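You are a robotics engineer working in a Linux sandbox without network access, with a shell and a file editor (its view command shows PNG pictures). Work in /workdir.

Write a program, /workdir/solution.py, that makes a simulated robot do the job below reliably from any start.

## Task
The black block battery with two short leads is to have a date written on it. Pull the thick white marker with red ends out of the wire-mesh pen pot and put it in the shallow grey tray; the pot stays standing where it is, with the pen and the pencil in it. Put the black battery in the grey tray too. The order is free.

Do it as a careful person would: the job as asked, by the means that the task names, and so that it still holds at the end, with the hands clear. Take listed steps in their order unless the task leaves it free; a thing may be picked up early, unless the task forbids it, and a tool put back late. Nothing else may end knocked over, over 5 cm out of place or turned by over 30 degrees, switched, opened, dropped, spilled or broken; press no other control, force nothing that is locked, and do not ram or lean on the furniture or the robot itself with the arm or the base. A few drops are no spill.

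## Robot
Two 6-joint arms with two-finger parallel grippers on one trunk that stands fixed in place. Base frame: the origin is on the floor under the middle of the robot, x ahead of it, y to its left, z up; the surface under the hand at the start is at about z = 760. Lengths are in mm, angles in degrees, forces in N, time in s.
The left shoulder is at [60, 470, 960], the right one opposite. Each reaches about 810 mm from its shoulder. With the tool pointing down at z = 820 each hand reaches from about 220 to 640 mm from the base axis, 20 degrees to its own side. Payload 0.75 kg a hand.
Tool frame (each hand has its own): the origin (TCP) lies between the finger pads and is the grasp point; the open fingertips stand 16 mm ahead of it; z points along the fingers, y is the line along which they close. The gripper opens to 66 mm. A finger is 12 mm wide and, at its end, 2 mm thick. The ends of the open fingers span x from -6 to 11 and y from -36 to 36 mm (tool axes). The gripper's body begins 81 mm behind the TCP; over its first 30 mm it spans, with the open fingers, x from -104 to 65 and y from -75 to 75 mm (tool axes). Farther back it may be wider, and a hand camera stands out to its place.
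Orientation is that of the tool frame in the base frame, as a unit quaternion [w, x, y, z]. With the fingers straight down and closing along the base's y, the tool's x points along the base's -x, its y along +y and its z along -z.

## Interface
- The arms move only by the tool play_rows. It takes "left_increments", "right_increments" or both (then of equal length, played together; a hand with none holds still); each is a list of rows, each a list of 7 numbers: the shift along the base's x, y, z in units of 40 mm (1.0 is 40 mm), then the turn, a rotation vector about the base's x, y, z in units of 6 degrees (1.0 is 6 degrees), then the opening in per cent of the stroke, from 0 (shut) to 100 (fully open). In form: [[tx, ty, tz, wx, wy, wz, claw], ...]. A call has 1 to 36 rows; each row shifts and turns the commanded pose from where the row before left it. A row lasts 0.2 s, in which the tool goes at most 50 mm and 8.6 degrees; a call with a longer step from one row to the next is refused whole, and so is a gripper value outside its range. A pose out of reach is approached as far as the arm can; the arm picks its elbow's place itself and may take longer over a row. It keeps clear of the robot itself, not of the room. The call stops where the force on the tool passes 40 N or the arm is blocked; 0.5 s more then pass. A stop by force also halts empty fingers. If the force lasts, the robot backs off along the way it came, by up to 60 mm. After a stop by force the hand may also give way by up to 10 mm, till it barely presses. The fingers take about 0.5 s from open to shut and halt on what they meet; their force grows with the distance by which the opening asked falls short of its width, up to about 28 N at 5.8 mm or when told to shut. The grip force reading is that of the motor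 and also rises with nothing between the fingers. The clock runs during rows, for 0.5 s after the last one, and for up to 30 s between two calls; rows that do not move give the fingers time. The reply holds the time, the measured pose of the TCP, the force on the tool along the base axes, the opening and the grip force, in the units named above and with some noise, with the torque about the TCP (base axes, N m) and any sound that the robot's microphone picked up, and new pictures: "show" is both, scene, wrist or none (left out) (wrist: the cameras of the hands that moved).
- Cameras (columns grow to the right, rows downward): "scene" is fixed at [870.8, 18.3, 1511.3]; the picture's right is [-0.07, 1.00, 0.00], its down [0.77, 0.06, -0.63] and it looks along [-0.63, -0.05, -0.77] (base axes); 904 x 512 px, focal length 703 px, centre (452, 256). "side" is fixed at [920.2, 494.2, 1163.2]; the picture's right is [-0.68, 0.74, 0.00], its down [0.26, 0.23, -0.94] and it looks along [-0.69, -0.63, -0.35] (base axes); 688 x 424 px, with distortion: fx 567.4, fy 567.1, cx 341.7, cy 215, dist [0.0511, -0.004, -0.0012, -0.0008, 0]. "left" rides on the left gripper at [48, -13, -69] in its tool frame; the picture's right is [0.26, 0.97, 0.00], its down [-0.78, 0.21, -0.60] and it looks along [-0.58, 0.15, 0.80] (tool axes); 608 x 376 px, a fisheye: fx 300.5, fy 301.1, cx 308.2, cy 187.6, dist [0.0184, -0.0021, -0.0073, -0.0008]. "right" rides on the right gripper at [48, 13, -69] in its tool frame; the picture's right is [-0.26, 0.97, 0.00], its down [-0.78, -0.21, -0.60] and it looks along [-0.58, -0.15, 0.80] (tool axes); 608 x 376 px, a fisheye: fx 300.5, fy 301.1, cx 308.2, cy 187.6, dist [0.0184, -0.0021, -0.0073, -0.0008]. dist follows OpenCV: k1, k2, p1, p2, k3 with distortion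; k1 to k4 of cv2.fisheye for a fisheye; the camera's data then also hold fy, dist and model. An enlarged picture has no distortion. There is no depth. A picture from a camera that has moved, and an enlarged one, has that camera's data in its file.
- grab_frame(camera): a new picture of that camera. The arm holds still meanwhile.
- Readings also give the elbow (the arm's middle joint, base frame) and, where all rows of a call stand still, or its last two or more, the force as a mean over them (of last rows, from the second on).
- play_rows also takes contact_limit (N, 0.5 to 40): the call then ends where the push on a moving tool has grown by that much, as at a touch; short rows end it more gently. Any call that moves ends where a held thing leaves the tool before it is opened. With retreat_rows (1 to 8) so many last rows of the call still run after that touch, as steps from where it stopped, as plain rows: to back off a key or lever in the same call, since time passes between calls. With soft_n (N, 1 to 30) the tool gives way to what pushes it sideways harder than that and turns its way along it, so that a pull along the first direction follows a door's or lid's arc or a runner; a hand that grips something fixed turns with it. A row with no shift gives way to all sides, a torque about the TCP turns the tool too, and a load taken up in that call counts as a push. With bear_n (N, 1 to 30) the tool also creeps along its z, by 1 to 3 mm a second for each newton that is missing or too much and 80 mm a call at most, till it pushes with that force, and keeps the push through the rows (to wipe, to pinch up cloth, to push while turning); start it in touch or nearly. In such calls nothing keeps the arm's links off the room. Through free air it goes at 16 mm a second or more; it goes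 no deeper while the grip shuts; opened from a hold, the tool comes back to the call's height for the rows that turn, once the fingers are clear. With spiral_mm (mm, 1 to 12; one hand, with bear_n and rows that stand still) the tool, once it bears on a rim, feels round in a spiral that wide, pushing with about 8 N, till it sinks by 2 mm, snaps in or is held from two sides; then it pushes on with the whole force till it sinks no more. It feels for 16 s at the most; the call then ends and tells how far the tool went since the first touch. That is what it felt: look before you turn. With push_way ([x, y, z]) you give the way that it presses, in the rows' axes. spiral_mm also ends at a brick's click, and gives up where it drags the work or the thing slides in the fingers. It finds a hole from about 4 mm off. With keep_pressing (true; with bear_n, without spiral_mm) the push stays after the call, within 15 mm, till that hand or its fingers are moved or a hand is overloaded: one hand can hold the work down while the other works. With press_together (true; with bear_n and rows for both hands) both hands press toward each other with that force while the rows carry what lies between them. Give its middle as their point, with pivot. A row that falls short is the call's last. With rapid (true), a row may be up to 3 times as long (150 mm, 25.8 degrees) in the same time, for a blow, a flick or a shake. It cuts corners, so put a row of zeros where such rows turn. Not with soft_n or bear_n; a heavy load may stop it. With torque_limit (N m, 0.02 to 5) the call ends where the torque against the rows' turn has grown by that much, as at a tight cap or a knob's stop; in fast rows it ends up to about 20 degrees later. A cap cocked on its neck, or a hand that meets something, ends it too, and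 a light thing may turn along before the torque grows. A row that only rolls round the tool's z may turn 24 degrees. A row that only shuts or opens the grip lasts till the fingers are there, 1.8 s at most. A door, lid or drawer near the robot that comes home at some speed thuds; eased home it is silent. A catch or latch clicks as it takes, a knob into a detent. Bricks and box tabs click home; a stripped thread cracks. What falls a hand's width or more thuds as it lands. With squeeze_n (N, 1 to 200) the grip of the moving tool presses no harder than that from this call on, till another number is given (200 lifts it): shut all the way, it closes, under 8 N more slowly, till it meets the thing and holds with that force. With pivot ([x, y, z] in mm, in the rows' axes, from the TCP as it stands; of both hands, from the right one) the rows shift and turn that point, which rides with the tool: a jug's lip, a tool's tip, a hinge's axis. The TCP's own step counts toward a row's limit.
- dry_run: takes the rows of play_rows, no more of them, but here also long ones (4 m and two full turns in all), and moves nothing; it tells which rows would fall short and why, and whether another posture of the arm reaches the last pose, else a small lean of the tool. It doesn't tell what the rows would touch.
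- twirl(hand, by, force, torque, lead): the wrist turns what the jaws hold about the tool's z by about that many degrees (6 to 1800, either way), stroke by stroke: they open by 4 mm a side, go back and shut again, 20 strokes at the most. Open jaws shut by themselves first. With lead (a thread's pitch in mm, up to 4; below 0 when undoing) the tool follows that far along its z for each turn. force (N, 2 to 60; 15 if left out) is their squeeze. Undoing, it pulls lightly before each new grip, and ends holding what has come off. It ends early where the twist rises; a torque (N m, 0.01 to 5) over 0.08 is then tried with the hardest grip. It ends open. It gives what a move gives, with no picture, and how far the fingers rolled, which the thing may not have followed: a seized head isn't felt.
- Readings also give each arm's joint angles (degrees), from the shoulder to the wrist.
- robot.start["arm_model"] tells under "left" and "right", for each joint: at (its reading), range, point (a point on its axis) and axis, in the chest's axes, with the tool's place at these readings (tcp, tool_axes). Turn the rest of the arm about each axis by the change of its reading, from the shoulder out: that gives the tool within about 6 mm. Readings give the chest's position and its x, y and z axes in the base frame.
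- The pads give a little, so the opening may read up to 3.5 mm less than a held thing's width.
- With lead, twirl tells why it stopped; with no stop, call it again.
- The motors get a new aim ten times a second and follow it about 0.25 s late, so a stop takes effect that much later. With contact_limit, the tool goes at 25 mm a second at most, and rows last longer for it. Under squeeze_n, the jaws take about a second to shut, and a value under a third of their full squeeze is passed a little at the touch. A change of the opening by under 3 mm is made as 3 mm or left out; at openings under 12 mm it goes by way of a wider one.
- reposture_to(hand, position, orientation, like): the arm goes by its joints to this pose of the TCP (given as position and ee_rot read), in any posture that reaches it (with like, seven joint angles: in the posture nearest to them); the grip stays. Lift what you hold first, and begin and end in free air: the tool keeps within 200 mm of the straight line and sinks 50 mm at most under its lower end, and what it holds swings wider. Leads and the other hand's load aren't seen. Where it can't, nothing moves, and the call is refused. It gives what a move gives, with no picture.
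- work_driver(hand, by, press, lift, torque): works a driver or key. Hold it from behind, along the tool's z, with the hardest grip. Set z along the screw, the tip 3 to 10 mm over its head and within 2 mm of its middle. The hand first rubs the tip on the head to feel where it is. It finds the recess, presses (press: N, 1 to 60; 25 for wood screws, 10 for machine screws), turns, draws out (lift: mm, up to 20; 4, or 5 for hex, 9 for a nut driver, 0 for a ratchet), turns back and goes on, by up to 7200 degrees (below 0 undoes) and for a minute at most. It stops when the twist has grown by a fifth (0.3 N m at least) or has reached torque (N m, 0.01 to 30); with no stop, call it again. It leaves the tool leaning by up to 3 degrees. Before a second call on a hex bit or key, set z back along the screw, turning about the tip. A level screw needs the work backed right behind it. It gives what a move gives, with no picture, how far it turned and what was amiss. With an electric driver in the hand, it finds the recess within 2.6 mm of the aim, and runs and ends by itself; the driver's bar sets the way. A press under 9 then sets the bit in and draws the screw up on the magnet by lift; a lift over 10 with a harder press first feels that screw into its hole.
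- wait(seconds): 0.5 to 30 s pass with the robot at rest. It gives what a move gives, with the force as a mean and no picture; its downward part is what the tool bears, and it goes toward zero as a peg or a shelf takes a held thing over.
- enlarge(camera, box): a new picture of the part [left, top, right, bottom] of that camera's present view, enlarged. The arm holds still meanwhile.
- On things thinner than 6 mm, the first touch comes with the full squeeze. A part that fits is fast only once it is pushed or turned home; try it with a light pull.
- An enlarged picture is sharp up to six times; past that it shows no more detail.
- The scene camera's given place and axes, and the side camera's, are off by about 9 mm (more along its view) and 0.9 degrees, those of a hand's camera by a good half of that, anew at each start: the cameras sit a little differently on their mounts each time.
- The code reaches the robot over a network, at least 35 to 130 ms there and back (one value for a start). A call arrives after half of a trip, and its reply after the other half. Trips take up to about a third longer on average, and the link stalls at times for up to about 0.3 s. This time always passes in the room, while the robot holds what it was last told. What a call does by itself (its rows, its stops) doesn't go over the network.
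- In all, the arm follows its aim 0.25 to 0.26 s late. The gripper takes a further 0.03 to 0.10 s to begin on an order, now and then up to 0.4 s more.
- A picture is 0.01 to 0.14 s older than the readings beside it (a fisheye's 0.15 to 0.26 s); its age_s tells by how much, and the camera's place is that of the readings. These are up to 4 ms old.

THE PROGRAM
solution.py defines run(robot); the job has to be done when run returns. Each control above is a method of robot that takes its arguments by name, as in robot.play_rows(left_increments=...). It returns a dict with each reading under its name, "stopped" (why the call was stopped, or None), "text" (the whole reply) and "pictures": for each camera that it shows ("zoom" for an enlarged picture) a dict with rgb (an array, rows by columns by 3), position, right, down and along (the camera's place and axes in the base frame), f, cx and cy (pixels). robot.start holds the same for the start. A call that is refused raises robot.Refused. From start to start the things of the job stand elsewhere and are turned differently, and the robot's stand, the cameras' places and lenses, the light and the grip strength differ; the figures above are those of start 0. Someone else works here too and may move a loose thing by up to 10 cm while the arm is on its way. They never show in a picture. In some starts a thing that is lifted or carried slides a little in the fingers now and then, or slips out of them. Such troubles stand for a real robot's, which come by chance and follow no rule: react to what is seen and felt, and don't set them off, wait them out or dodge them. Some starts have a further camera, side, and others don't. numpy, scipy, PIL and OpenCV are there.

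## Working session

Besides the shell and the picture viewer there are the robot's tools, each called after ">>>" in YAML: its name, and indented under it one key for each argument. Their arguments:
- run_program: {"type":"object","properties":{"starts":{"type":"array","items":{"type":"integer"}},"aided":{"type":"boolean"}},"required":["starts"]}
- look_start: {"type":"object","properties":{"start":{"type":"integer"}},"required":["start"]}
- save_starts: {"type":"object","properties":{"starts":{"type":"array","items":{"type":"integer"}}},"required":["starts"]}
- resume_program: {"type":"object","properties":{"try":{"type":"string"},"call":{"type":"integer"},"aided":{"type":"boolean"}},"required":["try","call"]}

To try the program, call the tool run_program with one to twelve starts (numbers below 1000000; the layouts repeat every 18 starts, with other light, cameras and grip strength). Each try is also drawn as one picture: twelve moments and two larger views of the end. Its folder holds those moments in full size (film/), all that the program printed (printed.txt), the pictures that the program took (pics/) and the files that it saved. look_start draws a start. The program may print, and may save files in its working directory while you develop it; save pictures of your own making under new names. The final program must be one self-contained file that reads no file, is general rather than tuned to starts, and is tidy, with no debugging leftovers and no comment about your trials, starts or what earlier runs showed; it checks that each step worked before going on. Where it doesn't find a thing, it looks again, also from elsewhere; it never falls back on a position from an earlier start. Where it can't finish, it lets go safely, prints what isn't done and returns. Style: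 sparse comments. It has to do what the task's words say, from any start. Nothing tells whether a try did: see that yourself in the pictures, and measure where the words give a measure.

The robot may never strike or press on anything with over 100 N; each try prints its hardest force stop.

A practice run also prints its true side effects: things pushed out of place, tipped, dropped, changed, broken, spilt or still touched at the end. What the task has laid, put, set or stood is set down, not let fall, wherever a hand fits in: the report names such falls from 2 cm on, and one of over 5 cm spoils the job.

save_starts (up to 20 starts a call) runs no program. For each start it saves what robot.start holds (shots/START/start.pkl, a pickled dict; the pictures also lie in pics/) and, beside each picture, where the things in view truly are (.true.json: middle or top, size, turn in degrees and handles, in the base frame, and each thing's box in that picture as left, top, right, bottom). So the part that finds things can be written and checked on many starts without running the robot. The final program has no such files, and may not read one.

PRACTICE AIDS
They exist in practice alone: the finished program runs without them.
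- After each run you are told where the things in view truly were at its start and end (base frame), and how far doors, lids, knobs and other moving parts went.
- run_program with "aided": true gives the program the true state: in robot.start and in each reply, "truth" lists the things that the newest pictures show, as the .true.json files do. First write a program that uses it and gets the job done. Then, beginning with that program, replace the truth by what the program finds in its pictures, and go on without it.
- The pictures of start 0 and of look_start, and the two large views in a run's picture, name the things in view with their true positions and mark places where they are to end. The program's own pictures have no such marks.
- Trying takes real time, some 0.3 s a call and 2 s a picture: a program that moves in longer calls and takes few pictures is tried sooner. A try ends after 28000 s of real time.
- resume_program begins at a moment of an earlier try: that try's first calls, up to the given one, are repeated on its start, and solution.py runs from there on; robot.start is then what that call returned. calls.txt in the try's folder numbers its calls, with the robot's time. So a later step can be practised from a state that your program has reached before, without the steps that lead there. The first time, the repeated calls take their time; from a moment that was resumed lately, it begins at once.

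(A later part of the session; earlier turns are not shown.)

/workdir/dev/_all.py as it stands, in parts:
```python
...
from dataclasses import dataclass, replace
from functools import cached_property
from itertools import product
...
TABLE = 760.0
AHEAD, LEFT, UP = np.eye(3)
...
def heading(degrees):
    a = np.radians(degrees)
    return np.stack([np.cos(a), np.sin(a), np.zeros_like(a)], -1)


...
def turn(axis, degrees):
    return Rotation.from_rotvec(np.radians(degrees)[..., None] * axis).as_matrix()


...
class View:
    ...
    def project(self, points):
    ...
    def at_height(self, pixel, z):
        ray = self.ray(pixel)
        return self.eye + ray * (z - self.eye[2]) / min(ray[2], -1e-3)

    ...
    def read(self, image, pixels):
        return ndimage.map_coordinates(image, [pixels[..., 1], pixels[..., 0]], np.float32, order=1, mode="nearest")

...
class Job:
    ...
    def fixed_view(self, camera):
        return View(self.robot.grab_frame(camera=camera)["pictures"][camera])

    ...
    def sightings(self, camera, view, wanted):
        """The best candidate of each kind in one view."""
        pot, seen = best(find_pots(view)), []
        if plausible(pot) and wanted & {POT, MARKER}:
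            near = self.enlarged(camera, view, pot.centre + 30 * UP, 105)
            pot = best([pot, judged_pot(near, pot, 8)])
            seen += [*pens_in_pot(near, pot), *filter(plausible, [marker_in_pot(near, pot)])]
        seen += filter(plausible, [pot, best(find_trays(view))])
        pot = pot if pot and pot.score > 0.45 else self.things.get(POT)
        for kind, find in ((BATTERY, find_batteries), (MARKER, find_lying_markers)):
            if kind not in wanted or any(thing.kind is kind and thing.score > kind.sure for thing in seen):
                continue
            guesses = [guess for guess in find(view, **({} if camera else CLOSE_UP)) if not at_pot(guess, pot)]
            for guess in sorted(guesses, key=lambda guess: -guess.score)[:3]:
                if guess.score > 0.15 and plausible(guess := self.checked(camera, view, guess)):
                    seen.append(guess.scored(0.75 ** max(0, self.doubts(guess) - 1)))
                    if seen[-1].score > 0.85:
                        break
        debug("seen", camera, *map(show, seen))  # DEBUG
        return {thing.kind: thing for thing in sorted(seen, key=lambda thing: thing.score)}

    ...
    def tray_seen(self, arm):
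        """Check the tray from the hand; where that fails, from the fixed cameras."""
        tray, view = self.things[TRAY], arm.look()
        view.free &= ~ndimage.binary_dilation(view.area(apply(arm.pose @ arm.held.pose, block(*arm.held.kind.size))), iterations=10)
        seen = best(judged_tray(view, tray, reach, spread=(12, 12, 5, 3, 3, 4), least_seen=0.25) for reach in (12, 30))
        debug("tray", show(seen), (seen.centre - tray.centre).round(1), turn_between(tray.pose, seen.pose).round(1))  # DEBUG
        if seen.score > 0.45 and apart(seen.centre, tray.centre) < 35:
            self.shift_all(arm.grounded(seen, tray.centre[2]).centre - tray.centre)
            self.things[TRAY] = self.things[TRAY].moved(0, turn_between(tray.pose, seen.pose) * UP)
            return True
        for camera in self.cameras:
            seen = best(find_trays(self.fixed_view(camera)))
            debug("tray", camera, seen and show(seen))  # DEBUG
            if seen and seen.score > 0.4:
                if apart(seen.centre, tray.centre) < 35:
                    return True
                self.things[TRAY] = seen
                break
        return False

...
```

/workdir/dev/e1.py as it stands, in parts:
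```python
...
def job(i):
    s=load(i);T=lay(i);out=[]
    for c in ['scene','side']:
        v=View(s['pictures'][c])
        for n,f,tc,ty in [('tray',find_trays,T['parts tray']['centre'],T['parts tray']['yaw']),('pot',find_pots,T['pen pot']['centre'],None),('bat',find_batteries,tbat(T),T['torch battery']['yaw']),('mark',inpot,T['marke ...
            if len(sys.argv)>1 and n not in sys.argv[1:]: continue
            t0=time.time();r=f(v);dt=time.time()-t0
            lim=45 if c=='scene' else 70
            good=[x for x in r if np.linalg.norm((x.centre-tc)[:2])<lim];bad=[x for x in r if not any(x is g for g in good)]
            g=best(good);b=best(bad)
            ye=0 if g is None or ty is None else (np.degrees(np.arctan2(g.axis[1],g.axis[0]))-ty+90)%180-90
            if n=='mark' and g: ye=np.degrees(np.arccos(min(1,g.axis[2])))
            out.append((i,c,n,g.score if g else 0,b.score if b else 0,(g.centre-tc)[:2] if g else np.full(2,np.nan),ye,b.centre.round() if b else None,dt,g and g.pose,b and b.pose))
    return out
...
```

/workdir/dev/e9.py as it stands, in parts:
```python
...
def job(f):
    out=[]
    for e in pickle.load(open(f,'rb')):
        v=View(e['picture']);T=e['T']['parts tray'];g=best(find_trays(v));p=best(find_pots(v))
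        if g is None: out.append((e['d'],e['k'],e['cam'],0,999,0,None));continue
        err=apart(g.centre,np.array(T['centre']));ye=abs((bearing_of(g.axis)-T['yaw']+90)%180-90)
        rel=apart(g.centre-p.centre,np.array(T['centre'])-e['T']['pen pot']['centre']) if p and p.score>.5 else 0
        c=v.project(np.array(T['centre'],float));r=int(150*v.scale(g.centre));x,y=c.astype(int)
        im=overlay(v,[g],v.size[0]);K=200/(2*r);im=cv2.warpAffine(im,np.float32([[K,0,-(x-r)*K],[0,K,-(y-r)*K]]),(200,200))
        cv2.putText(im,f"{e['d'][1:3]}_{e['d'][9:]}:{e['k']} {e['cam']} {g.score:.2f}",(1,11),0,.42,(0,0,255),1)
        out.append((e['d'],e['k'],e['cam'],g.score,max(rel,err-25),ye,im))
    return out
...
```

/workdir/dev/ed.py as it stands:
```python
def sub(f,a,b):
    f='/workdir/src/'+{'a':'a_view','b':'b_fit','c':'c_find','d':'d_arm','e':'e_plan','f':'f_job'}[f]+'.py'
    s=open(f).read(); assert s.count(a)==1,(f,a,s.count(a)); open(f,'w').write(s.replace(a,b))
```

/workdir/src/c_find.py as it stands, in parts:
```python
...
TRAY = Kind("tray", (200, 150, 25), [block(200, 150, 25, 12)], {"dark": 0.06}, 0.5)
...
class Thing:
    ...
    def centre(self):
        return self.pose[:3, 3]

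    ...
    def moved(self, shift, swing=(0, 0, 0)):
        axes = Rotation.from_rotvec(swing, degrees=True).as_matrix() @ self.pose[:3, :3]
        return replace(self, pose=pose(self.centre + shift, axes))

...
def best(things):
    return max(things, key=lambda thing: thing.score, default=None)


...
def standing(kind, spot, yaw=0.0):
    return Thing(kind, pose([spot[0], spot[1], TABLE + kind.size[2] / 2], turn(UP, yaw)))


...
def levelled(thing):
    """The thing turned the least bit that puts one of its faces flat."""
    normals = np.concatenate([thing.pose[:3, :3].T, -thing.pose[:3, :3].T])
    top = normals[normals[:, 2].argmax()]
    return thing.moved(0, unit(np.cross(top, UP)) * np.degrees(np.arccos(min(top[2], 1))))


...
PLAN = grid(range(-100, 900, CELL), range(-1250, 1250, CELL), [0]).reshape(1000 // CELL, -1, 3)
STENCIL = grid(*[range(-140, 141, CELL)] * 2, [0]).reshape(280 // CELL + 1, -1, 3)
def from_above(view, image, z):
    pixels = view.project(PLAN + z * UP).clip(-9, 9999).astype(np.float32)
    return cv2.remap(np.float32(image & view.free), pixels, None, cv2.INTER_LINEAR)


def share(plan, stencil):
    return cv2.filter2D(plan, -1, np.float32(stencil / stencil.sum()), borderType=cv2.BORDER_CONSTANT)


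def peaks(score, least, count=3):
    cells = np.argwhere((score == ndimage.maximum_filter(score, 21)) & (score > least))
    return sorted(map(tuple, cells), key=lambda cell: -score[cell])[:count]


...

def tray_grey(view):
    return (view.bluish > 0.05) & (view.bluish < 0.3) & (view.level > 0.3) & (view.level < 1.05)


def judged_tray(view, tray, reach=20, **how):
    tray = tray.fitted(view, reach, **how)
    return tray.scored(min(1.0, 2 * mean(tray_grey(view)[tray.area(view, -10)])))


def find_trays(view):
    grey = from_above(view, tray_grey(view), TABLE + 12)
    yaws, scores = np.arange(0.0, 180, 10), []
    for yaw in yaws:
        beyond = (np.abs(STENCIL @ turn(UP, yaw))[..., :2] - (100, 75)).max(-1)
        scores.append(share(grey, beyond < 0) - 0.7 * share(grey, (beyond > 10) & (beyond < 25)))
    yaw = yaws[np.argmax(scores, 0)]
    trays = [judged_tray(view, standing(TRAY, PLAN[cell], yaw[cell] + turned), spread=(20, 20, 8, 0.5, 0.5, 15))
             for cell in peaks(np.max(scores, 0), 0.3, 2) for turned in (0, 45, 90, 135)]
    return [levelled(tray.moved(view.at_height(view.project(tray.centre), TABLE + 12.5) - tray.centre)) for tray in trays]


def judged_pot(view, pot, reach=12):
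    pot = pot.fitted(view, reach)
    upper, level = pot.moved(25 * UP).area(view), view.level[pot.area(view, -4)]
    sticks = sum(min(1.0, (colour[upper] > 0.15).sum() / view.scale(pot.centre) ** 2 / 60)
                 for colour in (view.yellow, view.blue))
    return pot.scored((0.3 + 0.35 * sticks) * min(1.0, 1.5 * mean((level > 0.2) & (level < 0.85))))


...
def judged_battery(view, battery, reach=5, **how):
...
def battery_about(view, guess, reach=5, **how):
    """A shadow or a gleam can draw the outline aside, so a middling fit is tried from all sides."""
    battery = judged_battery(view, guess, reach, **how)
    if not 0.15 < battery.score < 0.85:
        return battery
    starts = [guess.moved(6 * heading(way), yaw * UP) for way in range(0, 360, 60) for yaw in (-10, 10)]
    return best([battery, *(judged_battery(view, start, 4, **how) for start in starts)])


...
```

View /workdir/v/t.png

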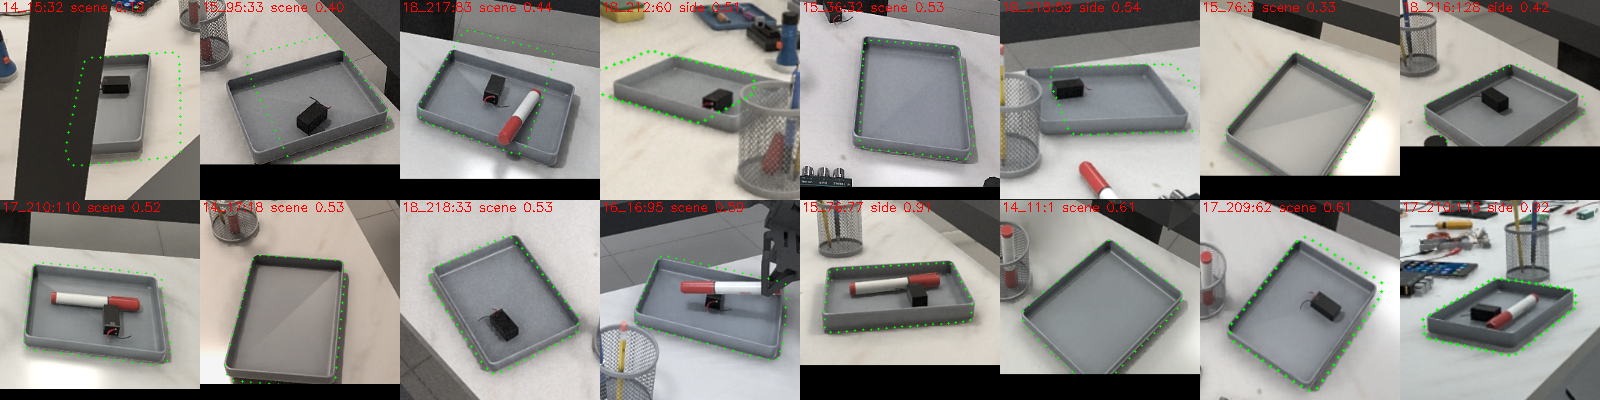

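```bash
cd /workdir/dev && cat > e_.py <<'EOF'
from ed import sub
sub('c','''def tray_grey(view):''','''def from_all_sides(judge, thing, step, yaws):
    """A shadow or a gleam can draw an outline aside, so a middling fit is begun anew round about."""
    if not 0.15 < thing.score < 0.85:
        return thing
    return best([thing, *(judge(thing.moved(step * heading(way), yaw * UP)) for way in range(0, 360, 60) for yaw in yaws)])


def tray_grey(view):''')
sub('c','''    """A shadow or a gleam can draw the outline aside, so a middling fit is tried from all sides."""
    battery = judged_battery(view, guess, reach, **how)
    if not 0.15 < battery.score < 0.85:
        return battery
    starts = [guess.moved(6 * heading(way), yaw * UP) for way in range(0, 360, 60) for yaw in (-10, 10)]
    return best([battery, *(judged_battery(view, start, 4, **how) for start in starts)])
''','''    battery = judged_battery(view, guess, reach, **how)
    return from_all_sides(partial(judged_battery, view, reach=4, **how), battery, 6, (-10, 10))
''')
sub('a','from functools import cached_property','from functools import cached_property, partial')
s=open('/workdir/src/c_find.py').read()
a=s.index('def find_trays(');b=s.index('def judged_pot(')
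s=s[:a]+'''def find_tray(view):
    def judged(guess, reach=20):
        tray = judged_tray(view, guess, reach, spread=(20, 20, 8, 0.5, 0.5, 15))
        return levelled(tray.moved(view.at_height(view.project(tray.centre), guess.centre[2]) - tray.centre))

    grey = from_above(view, tray_grey(view), TABLE + 12)
    yaws, scores = np.arange(0.0, 180, 10), []
    for yaw in yaws:
        beyond = (np.abs(STENCIL @ turn(UP, yaw))[..., :2] - (100, 75)).max(-1)
        scores.append(share(grey, beyond < 0) - 0.7 * share(grey, (beyond > 10) & (beyond < 25)))
    yaw = yaws[np.argmax(scores, 0)]
    tray = best(judged(standing(TRAY, PLAN[cell], yaw[cell] + turned))
                for cell in peaks(np.max(scores, 0), 0.2, 2) for turned in (0, 45, 90, 135))
    return tray and from_all_sides(partial(judged, reach=6), from_all_sides(judged, tray, 28, (0, 90)), 6, (0,))


'''+s[b:]
open('/workdir/src/c_find.py','w').write(s)
sub('f','[pot, best(find_trays(view))]','[pot, find_tray(view)]')
sub('f','best(find_trays(self.fixed_view(camera)))','find_tray(self.fixed_view(camera))')
EOF
python e_.py; sed -i 's/best(find_trays(v))/find_tray(v)/' e9.py; sed -i "s/('tray',find_trays,/('tray',lambda v:list(filter(None,[find_tray(v)])),/" e1.py; export OMP_NUM_THREADS=1; time python e9.py
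```

```text
scene 168 [0.08 0.34 0.63 0.72 0.86] [ 4.  9. 14. 69.] [0. 1. 1. 3.] bad 3
side 37 [0.57 0.64 0.68 0.83 0.87] [ 6. 16. 32. 36.] [0. 1. 1. 1.] bad 2
real	1m1.533s
user	1m48.159s
sys	0m0.852s
```

View /workdir/v/t.png

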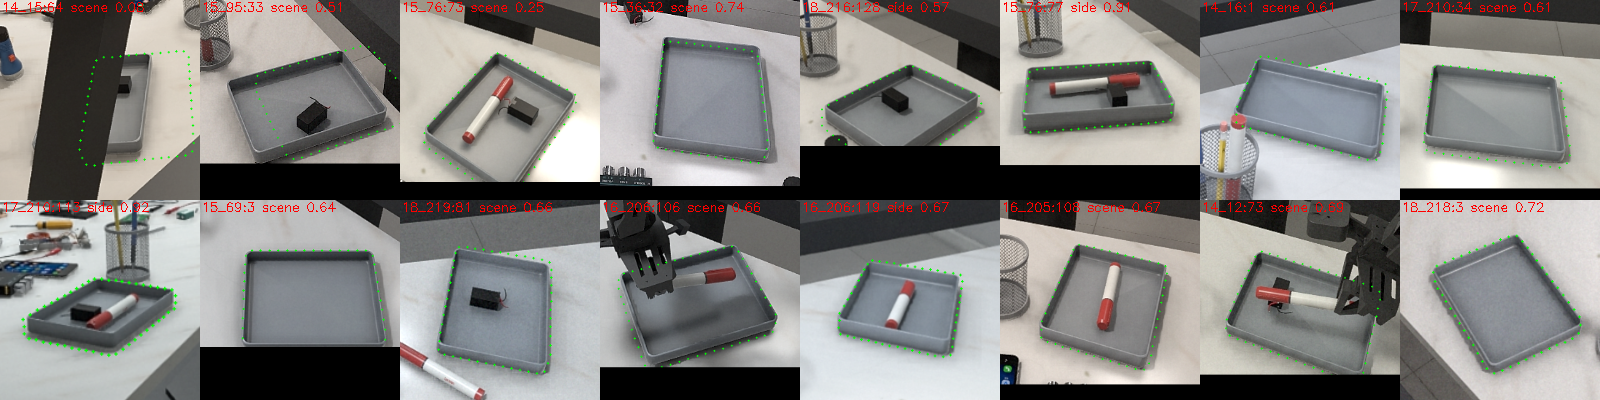

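```bash
cd /workdir && wc -l src/*.py && cat src/a_view.py src/b_fit.py
```

```text
  165 src/a_view.py
   64 src/b_fit.py
  313 src/c_find.py
  248 src/d_arm.py
  171 src/e_plan.py
  346 src/f_job.py
 1307 total
"""Put the marker from the pen pot and the black battery into the grey tray."""
from contextlib import suppress
from dataclasses import dataclass, replace
from functools import cached_property, partial
from itertools import product

import cv2
import numpy as np
from numpy.linalg import inv, norm
from scipy import ndimage
from scipy.linalg import block_diag
from scipy.spatial.transform import Rotation

TABLE = 760.0
AHEAD, LEFT, UP = np.eye(3)


def unit(v):
    return v / (norm(v, axis=-1, keepdims=True) + 1e-12)


def heading(degrees):
    a = np.radians(degrees)
    return np.stack([np.cos(a), np.sin(a), np.zeros_like(a)], -1)


def bearing_of(way):
    return np.degrees(np.arctan2(way[..., 1], way[..., 0]))


def turn(axis, degrees):
    return Rotation.from_rotvec(np.radians(degrees)[..., None] * axis).as_matrix()


def pose(centre=(0, 0, 0), axes=np.eye(3)):
    centre, axes = np.asarray(centre, float), np.asarray(axes, float)
    matrix = np.zeros(np.broadcast_shapes(centre.shape[:-1], axes.shape[:-2]) + (4, 4))
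    matrix[..., :3, :3], matrix[..., :3, 3], matrix[..., 3, 3] = axes, centre, 1
    return matrix


def apply(poses, points):
    return points @ np.swapaxes(poses[..., :3, :3], -1, -2) + poses[..., None, :3, 3]


def grid(*ranges):
    return np.array(list(product(*ranges)), float)


def block(length, width, height, rounding=0.0):
    arc = heading(np.arange(0, 91, 30) if rounding else np.zeros(1)) * rounding
    quarter = arc + [length / 2 - rounding, width / 2 - rounding, height / 2]
    return np.concatenate([quarter * signs for signs in product((-1, 1), repeat=3)])


def cylinder(radius, low, high):
    ring = heading(np.arange(0, 360, 12)) * radius
    return np.concatenate([ring + low * UP, ring + high * UP])


class View:
    """A picture with its camera; colours are taken relative to the table's white."""

    def __init__(self, picture, white=None, shift=0.0):
        self.picture = picture
        self.eye = np.array(picture["position"], float) + shift
        self.axes = np.array([picture[k] for k in ("right", "down", "along")], float)
        self.focal = np.array([picture["f"], picture.get("fy", picture["f"])])
        self.middle = np.array([picture["cx"], picture["cy"]]) - 0.5
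        self.fisheye = picture.get("model") == "fisheye"
        rgb = cv2.GaussianBlur(picture["rgb"].astype(np.float32), (0, 0), 0.7)
        self.size = np.array(rgb.shape[1::-1])
        self.free = np.ones(rgb.shape[:2], bool)
        self.white = self.table_white(rgb) if white is None else white
        self.tone = rgb / self.white + np.float32(0.01)

    def table_white(self, rgb):
        spots = grid(range(200, 800, 10), range(-800, 800, 10), [TABLE])
        pixels = self.project(spots)
        pixels = pixels[self.shows(pixels)].astype(int)
        colours = rgb[pixels[:, 1], pixels[:, 0]] if len(pixels) > 300 else rgb[::4, ::4].reshape(-1, 3)
        level = colours.sum(1)
        top = np.percentile(level, 90)
        return np.median(colours[(level >= 0.8 * top) & (level <= top)], 0) + 1

    def project(self, points):
        c = (points - self.eye) @ self.axes.T
        k = self.picture.get("dist")
        if self.fisheye:
            r = np.hypot(c[..., :1], c[..., 1:2]) + 1e-9
            angle = np.arctan2(r, c[..., 2:])
            flat = c[..., :2] / r * angle * np.polyval([*k[3::-1], 1], np.minimum(angle, 1.3) ** 2)
        else:
            flat = c[..., :2] / np.maximum(c[..., 2:], 1e-3)
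            if k is not None:
                r2 = np.minimum((flat ** 2).sum(-1, keepdims=True), 1.5)
                flat = flat * np.polyval([k[4], k[1], k[0], 1], r2)
        return flat * self.focal + self.middle

    def ray(self, pixel):
        aim = np.array(pixel, float)
        for _ in range(8):
            flat = (aim - self.middle) / self.focal
            r = np.hypot(*flat)
            local = [*(flat * np.sinc(r / np.pi)), np.cos(r)] if self.fisheye else [*flat, 1]
            ray = unit(local @ self.axes)
            aim += pixel - self.project(self.eye + 100 * ray)
        return ray

    def at_height(self, pixel, z):
        ray = self.ray(pixel)
        return self.eye + ray * (z - self.eye[2]) / min(ray[2], -1e-3)

    def shows(self, pixels, border=1):
        inside = np.clip(pixels, border, self.size - 1 - border)
        return (inside == pixels).all(-1) & self.free[inside[..., 1].astype(int), inside[..., 0].astype(int)]

    def area(self, corners):
        """The pixels that a convex body covers."""
        rim = self.project(outline(self, corners)[0] @ corners).clip(-5000, 5000)
        return cv2.fillPoly(np.zeros(self.free.shape, np.uint8), [rim.round().astype(np.int32)], 1) > 0

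    def scale(self, point):
        """Pixels to the millimetre at a point."""
        d = point - self.eye
        return self.focal[0] / max(norm(d) if self.fisheye else d @ self.axes[2], 1.0)

    def read(self, image, pixels):
        return ndimage.map_coordinates(image, [pixels[..., 1], pixels[..., 0]], np.float32, order=1, mode="nearest")

    def sample(self, image, points):
        pixels = self.project(points)
        return self.read(image, pixels) * self.shows(pixels)

    @cached_property
    def level(self):
        return self.tone.mean(2)

    @cached_property
    def dark(self):
        return -np.sqrt(self.level)

    @cached_property
    def bluish(self):
        soft = cv2.GaussianBlur(self.tone, (0, 0), 1.5)
        return np.log(soft[..., 2] / soft[..., 0])

    @cached_property
    def red(self):
        r, g, b = np.moveaxis(self.tone, 2, 0)
        return (r - np.maximum(g, b)) / (r + 0.05)

    @cached_property
    def red_light(self):
        return self.red * (self.tone[..., 0] + 0.05)

    @cached_property
    def yellow(self):
        r, g, b = np.moveaxis(self.tone, 2, 0)
        return (np.minimum(r, g) - b) / (g + 0.1)

    @cached_property
    def blue(self):
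        r, g, b = np.moveaxis(self.tone, 2, 0)
        return (b - np.maximum(r, g)) / (b + 0.1)


def outline(view, corners, count=64):
    """Weights that turn corners into points along their outline: a closed loop's own, else the convex one."""
    rays = unit(corners - view.eye)
    ahead = unit(rays.mean(0))
    across = unit(np.cross(view.axes[1], ahead))
    flat = rays @ np.array([across, np.cross(ahead, across)]).T / (rays @ ahead).clip(0.05)[:, None]
    ring = cv2.convexHull(np.float32(flat * 1000), returnPoints=False)[:, 0]
    ring = np.arange(len(corners)) if np.allclose(corners[0], corners[-1]) else np.append(ring, ring[0])
    run = np.append(0, np.cumsum(norm(np.diff(flat[ring], axis=0), axis=1)))
    along = np.interp((np.arange(count) + 0.5) / count * run[-1], run, np.arange(len(ring)))
    edge, part = along.astype(int), along[:, None] % 1
    pick = np.eye(len(corners))
    start, end = pick[ring[edge]], pick[ring[edge + 1]]
    return start + part * (end - start), end - start


def find_edges(view, image, points, tangents, reach):
    """Where the image drops most steeply along the outward normal of each point."""
    pixels = view.project(points)
    tangents = unit(view.project(points + 0.01 * tangents) - pixels)
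    normals = np.stack([tangents[:, 1], -tangents[:, 0]], 1)
    steps = np.linspace(-reach, reach, 2 * int(np.clip(4 * reach, 8, 40)) + 1)
    line = pixels[:, None] + steps[:, None] * normals[:, None]
    span = max(1.5, reach / 12, 0.7 * view.scale(points.mean(0))) * normals[:, None]
    drop = sum(view.read(image, line + k * tangents[:, None] - span)
               - view.read(image, line + k * tangents[:, None] + span) for k in (-1, 0, 1)) / 3
    drop *= view.shows(line, 3)
    best = (drop * (1 - 0.3 * (steps / reach) ** 2)).argmax(1)
    strength = drop[np.arange(len(best)), best] * (np.abs(steps[best]) < reach)
    return pixels + steps[best, None] * normals, normals, strength


def fit(view, image, parts, spread, reach, contrast, least_seen=1.0):
    """Fit the outlines of parts(change) to the image's edges.

    Gives the change and, for each part, the share of its visible outline that lies on an edge.
    """
    spread = np.array(spread, float)
    step = np.zeros(len(spread))
    scale = view.scale(np.concatenate(parts(step)).mean(0))
    tight = max(2.0, 0.8 * scale)
    for span in np.geomspace(max(reach * scale, 1.5 * tight), 1.5 * tight, 6):
        bodies = parts(step * spread)
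        mix, tangent = (block_diag(*m) for m in zip(*(outline(view, body) for body in bodies)))
        corners = np.concatenate(bodies)
        found, normals, strength = find_edges(view, image, mix @ corners, tangent @ corners, span)
        trust = np.clip(strength / contrast, 0, 1) ** 2

        def misfit(at):
            return ((view.project(mix @ np.concatenate(parts(at * spread))) - found) * normals).sum(1)

        miss = misfit(step)
        slope = np.stack([misfit(step + 1e-3 * d) - miss for d in np.eye(len(step))], 1) / 1e-3
        change = np.zeros(len(step))
        for width in (span, span / 2, span / 4, span / 4):
            weight = trust / (1 + ((miss + slope @ change) / width) ** 2) ** 2 / (span / 2) ** 2
            normal = slope.T @ (slope * weight[:, None]) + np.eye(len(step))
            change = -np.linalg.solve(normal, slope.T @ (miss * weight) + step)
        step += change
    met = (trust * (np.abs(misfit(step)) < max(1.2, 0.7 * scale))).reshape(len(bodies), -1).mean(1)
    seen = view.shows(view.project(mix @ corners), 3).reshape(len(bodies), -1).mean(1)
    return step * spread, np.minimum(met / np.maximum(seen, least_seen), 1)
```

```bash
cd /workdir && cat src/c_find.py
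```

```text
def rod(radius, start, end):
    return cylinder(radius, start, end)[:, [2, 0, 1]]


@dataclass(frozen=True, eq=False)
class Kind:
    """A thing's size (x is its long axis), and the convex parts that stand out in a View's channels by these contrasts."""
    name: str
    size: tuple
    parts: list
    contrasts: dict
    sure: float


BATTERY = Kind("battery", (42, 20.5, 20), [block(42, 20.5, 20)], {"dark": 0.12}, 0.72)
CAP = np.concatenate([rod(7, -67.5, -63), rod(9, -63, -20.5)])
MARKER = Kind("marker", (135, 17, 17), [CAP, rod(8.35, 60, 67.5)], {"red": 0.15, "red_light": 0.08}, 0.45)
TRAY = Kind("tray", (200, 150, 25), [block(200, 150, 25, 12)], {"dark": 0.06}, 0.5)
POT = Kind("pot", (80, 80, 98), [cylinder(39.5, -49, 49)], {"dark": 0.05}, 0.55)
PEN = Kind("pen", (142, 11, 11), [], {}, 0.5)
PENCIL = Kind("pencil", (172, 8, 8), [], {}, 0.5)
TRAY_FLOOR = (97, 72)
FLOOR = TABLE + 4
POT_RIM = TABLE + POT.size[2]
POT_INSIDE = 37.5


@dataclass(frozen=True, eq=False)
class Thing:
    kind: Kind
    pose: np.ndarray
    score: float = 0.0

    @property
    def centre(self):
        return self.pose[:3, 3]

    @property
    def axis(self):
        return self.pose[:3, 0]

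    @property
    def upright(self):
        return abs(self.axis[2]) > 0.6

    def moved(self, shift, swing=(0, 0, 0)):
        axes = Rotation.from_rotvec(swing, degrees=True).as_matrix() @ self.pose[:3, :3]
        return replace(self, pose=pose(self.centre + shift, axes))

    def scored(self, factor):
        return replace(self, score=float(self.score * factor))

    def corners(self, change):
        moved = self.moved(change[:3], change[3:])
        return [apply(moved.pose, part) for part in self.kind.parts]

    def fitted(self, view, reach, spread=(20, 20, 0.1, 0.1, 0.1, 15), least_seen=1.0):
        thing = self
        for (channel, contrast), span in zip(self.kind.contrasts.items(), (reach, 0)):
            change, support = fit(view, getattr(view, channel), thing.corners, spread, span, contrast, least_seen)
            thing = replace(thing.moved(change[:3], change[3:]), score=float(support.mean()))
        return thing

    def area(self, view, grow=0):
        corners = np.concatenate(self.kind.parts)
        corners = corners + (corners - corners.mean(0)) * 2 * grow / np.ptp(corners, axis=0)
        return view.area(apply(self.pose, corners)) & view.free


def mean(values):
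    return values.mean() if values.size else 0.0


def best(things):
    return max(things, key=lambda thing: thing.score, default=None)


def apart(a, b):
    return norm((a - b)[..., :2], axis=-1)


def standing(kind, spot, yaw=0.0):
    return Thing(kind, pose([spot[0], spot[1], TABLE + kind.size[2] / 2], turn(UP, yaw)))


def plug_of(marker):
    return marker.centre + 63.5 * marker.axis


def levelled(thing):
    """The thing turned the least bit that puts one of its faces flat."""
    normals = np.concatenate([thing.pose[:3, :3].T, -thing.pose[:3, :3].T])
    top = normals[normals[:, 2].argmax()]
    return thing.moved(0, unit(np.cross(top, UP)) * np.degrees(np.arccos(min(top[2], 1))))


CELL = 4
PLAN = grid(range(-100, 900, CELL), range(-1250, 1250, CELL), [0]).reshape(1000 // CELL, -1, 3)
STENCIL = grid(*[range(-140, 141, CELL)] * 2, [0]).reshape(280 // CELL + 1, -1, 3)


def from_above(view, image, z):
    pixels = view.project(PLAN + z * UP).clip(-9, 9999).astype(np.float32)
    return cv2.remap(np.float32(image & view.free), pixels, None, cv2.INTER_LINEAR)


def share(plan, stencil):
    return cv2.filter2D(plan, -1, np.float32(stencil / stencil.sum()), borderType=cv2.BORDER_CONSTANT)


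def peaks(score, least, count=3):
    cells = np.argwhere((score == ndimage.maximum_filter(score, 21)) & (score > least))
    return sorted(map(tuple, cells), key=lambda cell: -score[cell])[:count]


def blobs(mask):
    mask = ndimage.binary_opening(mask, np.ones((3, 3)))
    _, _, stats, middles = cv2.connectedComponentsWithStats(mask.astype(np.uint8))
    return zip(middles[1:], stats[1:, cv2.CC_STAT_AREA])


def spots(view, mask, smallest, largest):
    """Places just over the table, within an arm's reach, of the mask's blobs of this many square millimetres."""
    for middle, area in blobs(mask & view.free):
        spot = view.at_height(middle, TABLE + 10)
        near = spot[0] > -100 and np.hypot(spot[0] - 60, abs(spot[1]) - 470) < 850
        if near and smallest < area / view.scale(spot) ** 2 < largest:
            yield spot


def from_all_sides(judge, thing, step, yaws):
    """A shadow or a gleam can draw an outline aside, so a middling fit is begun anew round about."""
    if not 0.15 < thing.score < 0.85:
        return thing
    return best([thing, *(judge(thing.moved(step * heading(way), yaw * UP)) for way in range(0, 360, 60) for yaw in yaws)])


def tray_grey(view):
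    return (view.bluish > 0.05) & (view.bluish < 0.3) & (view.level > 0.3) & (view.level < 1.05)


def judged_tray(view, tray, reach=20, **how):
    tray = tray.fitted(view, reach, **how)
    return tray.scored(min(1.0, 2 * mean(tray_grey(view)[tray.area(view, -10)])))


def find_tray(view):
    def judged(guess, reach=20):
        tray = judged_tray(view, guess, reach, spread=(20, 20, 8, 0.5, 0.5, 15))
        return levelled(tray.moved(view.at_height(view.project(tray.centre), guess.centre[2]) - tray.centre))

    grey = from_above(view, tray_grey(view), TABLE + 12)
    yaws, scores = np.arange(0.0, 180, 10), []
    for yaw in yaws:
        beyond = (np.abs(STENCIL @ turn(UP, yaw))[..., :2] - (100, 75)).max(-1)
        scores.append(share(grey, beyond < 0) - 0.7 * share(grey, (beyond > 10) & (beyond < 25)))
    yaw = yaws[np.argmax(scores, 0)]
    tray = best(judged(standing(TRAY, PLAN[cell], yaw[cell] + turned))
                for cell in peaks(np.max(scores, 0), 0.2, 2) for turned in (0, 45, 90, 135))
    return tray and from_all_sides(partial(judged, reach=6), from_all_sides(judged, tray, 28, (0, 90)), 6, (0,))


def judged_pot(view, pot, reach=12):
    pot = pot.fitted(view, reach)
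    upper, level = pot.moved(25 * UP).area(view), view.level[pot.area(view, -4)]
    sticks = sum(min(1.0, (colour[upper] > 0.15).sum() / view.scale(pot.centre) ** 2 / 60)
                 for colour in (view.yellow, view.blue))
    return pot.scored((0.3 + 0.35 * sticks) * min(1.0, 1.5 * mean((level > 0.2) & (level < 0.85))))


def find_pots(view):
    soft = cv2.GaussianBlur(view.level, (0, 0), 1.5)
    grey, bare = (soft > 0.2) & (soft < 0.8) & ~((view.bluish > 0.08) & tray_grey(view)), soft > 0.8
    radius = norm(STENCIL, axis=-1)
    score = sum(share(from_above(view, grey, TABLE + z), radius < 36) for z in (5, 45, 90)) / 3
    score += 0.7 * share(from_above(view, bare, TABLE + 10), (radius > 46) & (radius < 58))
    for colour in (view.yellow, view.blue):
        score += 0.15 * np.minimum(1, 40 * share(from_above(view, colour > 0.15, TABLE + 100), radius < 48))
    return [judged_pot(view, standing(POT, PLAN[cell] + step * unit(PLAN[cell] - view.eye * (1, 1, 0))))
            for cell in peaks(score, 0.7) for step in (-18, 0, 18)]


def judged_battery(view, battery, reach=5, **how):
    battery = battery.fitted(view, reach, **how)
    black = (view.level < 0.5) & (np.ptp(view.tone, axis=2) < 0.3 * view.level + 0.04)
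    body, around = battery.area(view, -2), battery.area(view, 12) & ~battery.area(view, 3)
    alone = mean(view.level[around] > 1.6 * mean(view.level[body]) + 0.05)
    lead = min(1.0, (view.red[around | body] > 0.25).sum() / view.scale(battery.centre) ** 2 / 6)
    return battery.scored(min(1.0, mean(black[body]) / 0.85) ** 2 * np.clip((alone - 0.4) / 0.35, 0, 1)
                          * (0.9 + 0.1 * lead))


def battery_about(view, guess, reach=5, **how):
    battery = judged_battery(view, guess, reach, **how)
    return from_all_sides(partial(judged_battery, view, reach=4, **how), battery, 6, (-10, 10))


def battery_at(view, spot, **how):
    guesses = [standing(BATTERY, spot, yaw) for yaw in np.arange(0.0, 180, 15)]
    return battery_about(view, min(guesses, key=lambda guess: mean(view.level[guess.area(view)])), **how)


def find_batteries(view, **how):
    found = []
    for limit in (0.25, 0.45):
        for spot in spots(view, view.level < limit, 400, 2200):
            if not any(other.score > 0.6 and apart(other.centre, spot) < 15 for other in found):
                found.append(battery_at(view, spot, **how))
    return found


def stick(kind, foot, way, score=0.0):
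    across = unit(np.cross(UP, way + 1e-3 * AHEAD))
    up = unit(np.cross(way, across))
    return Thing(kind, pose(foot + kind.size[0] / 2 * way, np.stack([way, np.cross(up, way), up], 1)), score)


def colour_along(view, colour, feet, ways, *stretches):
    """How strongly a colour shows at each set of distances along the lines from these feet."""
    colour = cv2.GaussianBlur(colour, (0, 0), 3 * view.scale(feet.mean(0)))
    return [np.mean([view.sample(colour, feet + step * ways) for step in steps], 0) for steps in stretches]


def likeliest_marker(view, feet, ways, odds=1.0):
    """Of the markers that run from these feet along these ways, the one whose red ends the picture shows best."""
    cap, plug, rest = colour_along(view, view.red.clip(0, 0.6), feet, ways, (10, 23, 36), (131,), (-14, 60, 85, 112, 147))
    pick = np.argmax(odds * np.sqrt(cap * plug + 1e-4) * (1 - rest))
    return stick(MARKER, feet[pick], ways[pick])


def tinted(view, tint, marker, start, end, unseen=1.0):
    """The share of a stretch of the marker's near side that has a tint."""
    side = unit(np.cross(marker.axis, view.eye - marker.centre))
    flank = grid(np.linspace(start, end, 6), (-4, 0, 4), [7.5]) @ [marker.axis, side, np.cross(side, marker.axis)]
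    pixels = view.project(marker.centre + flank)
    pixels = pixels[view.shows(pixels)].round().astype(int)
    return tint[pixels[:, 1], pixels[:, 0]].mean() if len(pixels) else unseen


def judged_marker(view, marker, reach=5, potted=False, **how):
    marker = marker.fitted(view, reach, **how)
    red = (view.red > 0.25) & (view.yellow < 0.2)
    if potted:
        return marker.scored(tinted(view, red, marker, 62, 66, 0))
    white = (view.level > 0.4) & (np.ptp(view.tone, axis=2) < 0.25 * view.level)
    return marker.scored(np.prod([tinted(view, tint, marker, *stretch)
                                  for tint, stretch in ((red, (-60, -26)), (white, (-10, 52)), (red, (62, 66)))]))


def stands_in(pot, kind):
    """The feet and ways of a stick that stands free on the pot's floor, or leans on its rim."""
    room = POT_INSIDE - kind.size[1] / 2
    places = grid(*[range(-34, 35, 4)] * 2, [0])
    places = places[norm(places, axis=1) <= room]
    rests = room * heading(np.arange(0, 360, 10)) + (POT_RIM - FLOOR) * UP
    ways = np.concatenate([np.tile(UP, (len(places), 1)), unit(rests[:, None] - places).reshape(-1, 3)])
    return np.tile(places, (len(rests) + 1, 1)) + [*pot.centre[:2], FLOOR], ways


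def marker_in_pot(view, pot):
    feet, ways = stands_in(pot, MARKER)
    guess = likeliest_marker(view, feet, ways, np.where(ways[:, 2] == 1, 1.15, 1))
    return judged_marker(view, guess, potted=True, spread=(4, 4, 2, 0.1, 0.1, 0.1))


def pens_in_pot(view, pot):
    """The pen and the pencil; a stretch that another stick may hide counts a little."""
    sticks = np.max([view.blue, view.yellow, view.red], 0) > 0.15
    for kind, colour, start, end in ((PEN, view.blue, 47, 134), (PENCIL, view.yellow, 12, 146)):
        feet, ways = stands_in(pot, kind)
        middle, ends, beyond = colour_along(view, np.maximum(colour > 0.15, 0.2 * sticks), feet, ways,
                                            np.linspace(start, end, 12), (start + 5, end - 5), (start - 5, end + 5))
        score = (middle + ends - beyond) / 1.5
        yield stick(kind, feet[score.argmax()], ways[score.argmax()], score.max())


def lying_marker(view, cap, **how):
    """A marker with its cap about here."""
    ways = np.repeat(heading(np.arange(0, 360, 3)), 3, 0)
    feet = cap - np.tile([16, 23, 30], len(ways) // 3)[:, None] * ways
    return judged_marker(view, likeliest_marker(view, feet, ways), **{"spread": (10, 10, 4, 3, 3, 6), **how})


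def find_lying_markers(view, **how):
    return [lying_marker(view, cap, **how) for cap in spots(view, view.red > 0.25, 180, 1300)]


def plug_from(eye):
    """The red end as it shows from a place in the marker's frame; the barrel hides the far side of its lower rim."""
    facing, half = bearing_of(eye[1:]), np.degrees(np.arccos(min(8.35 / norm(eye[1:]), 1)))
    lower = heading(facing + np.linspace(half, -half, 13)) * 8.35 + 60 * UP
    upper = heading(facing + np.linspace(-half, half - 360 * (eye[0] > 67.5), 13)) * 8.35 + 67.5 * UP
    return replace(MARKER, parts=[np.vstack([lower, upper, lower[0]])[:, [2, 0, 1]]])


def judged_plug(view, marker, reach=4):
    plug = replace(marker, kind=plug_from(apply(inv(marker.pose), view.eye[None])[0]))
    plug = plug.fitted(view, reach, (12, 12, 12, 0.1, 0.1, 0.1), 0.7)
    return replace(plug.scored(tinted(view, view.red > 0.25, plug, 62, 66, 0)), kind=MARKER)


def find_plugs(view, marker):
    """The marker shifted so that its plug lies on one of the red blobs."""
    plug = plug_of(marker)
    found = []
    for middle, area in blobs((view.red > 0.25) & view.free):
        ray = view.ray(middle)
        spot = view.eye + ray * ((plug - view.eye) @ ray)
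        if norm(spot - plug) < 130 and 50 < area / view.scale(spot) ** 2 < 700:
            found.append(judged_plug(view, marker.moved(spot - plug), 6))
    return found
```

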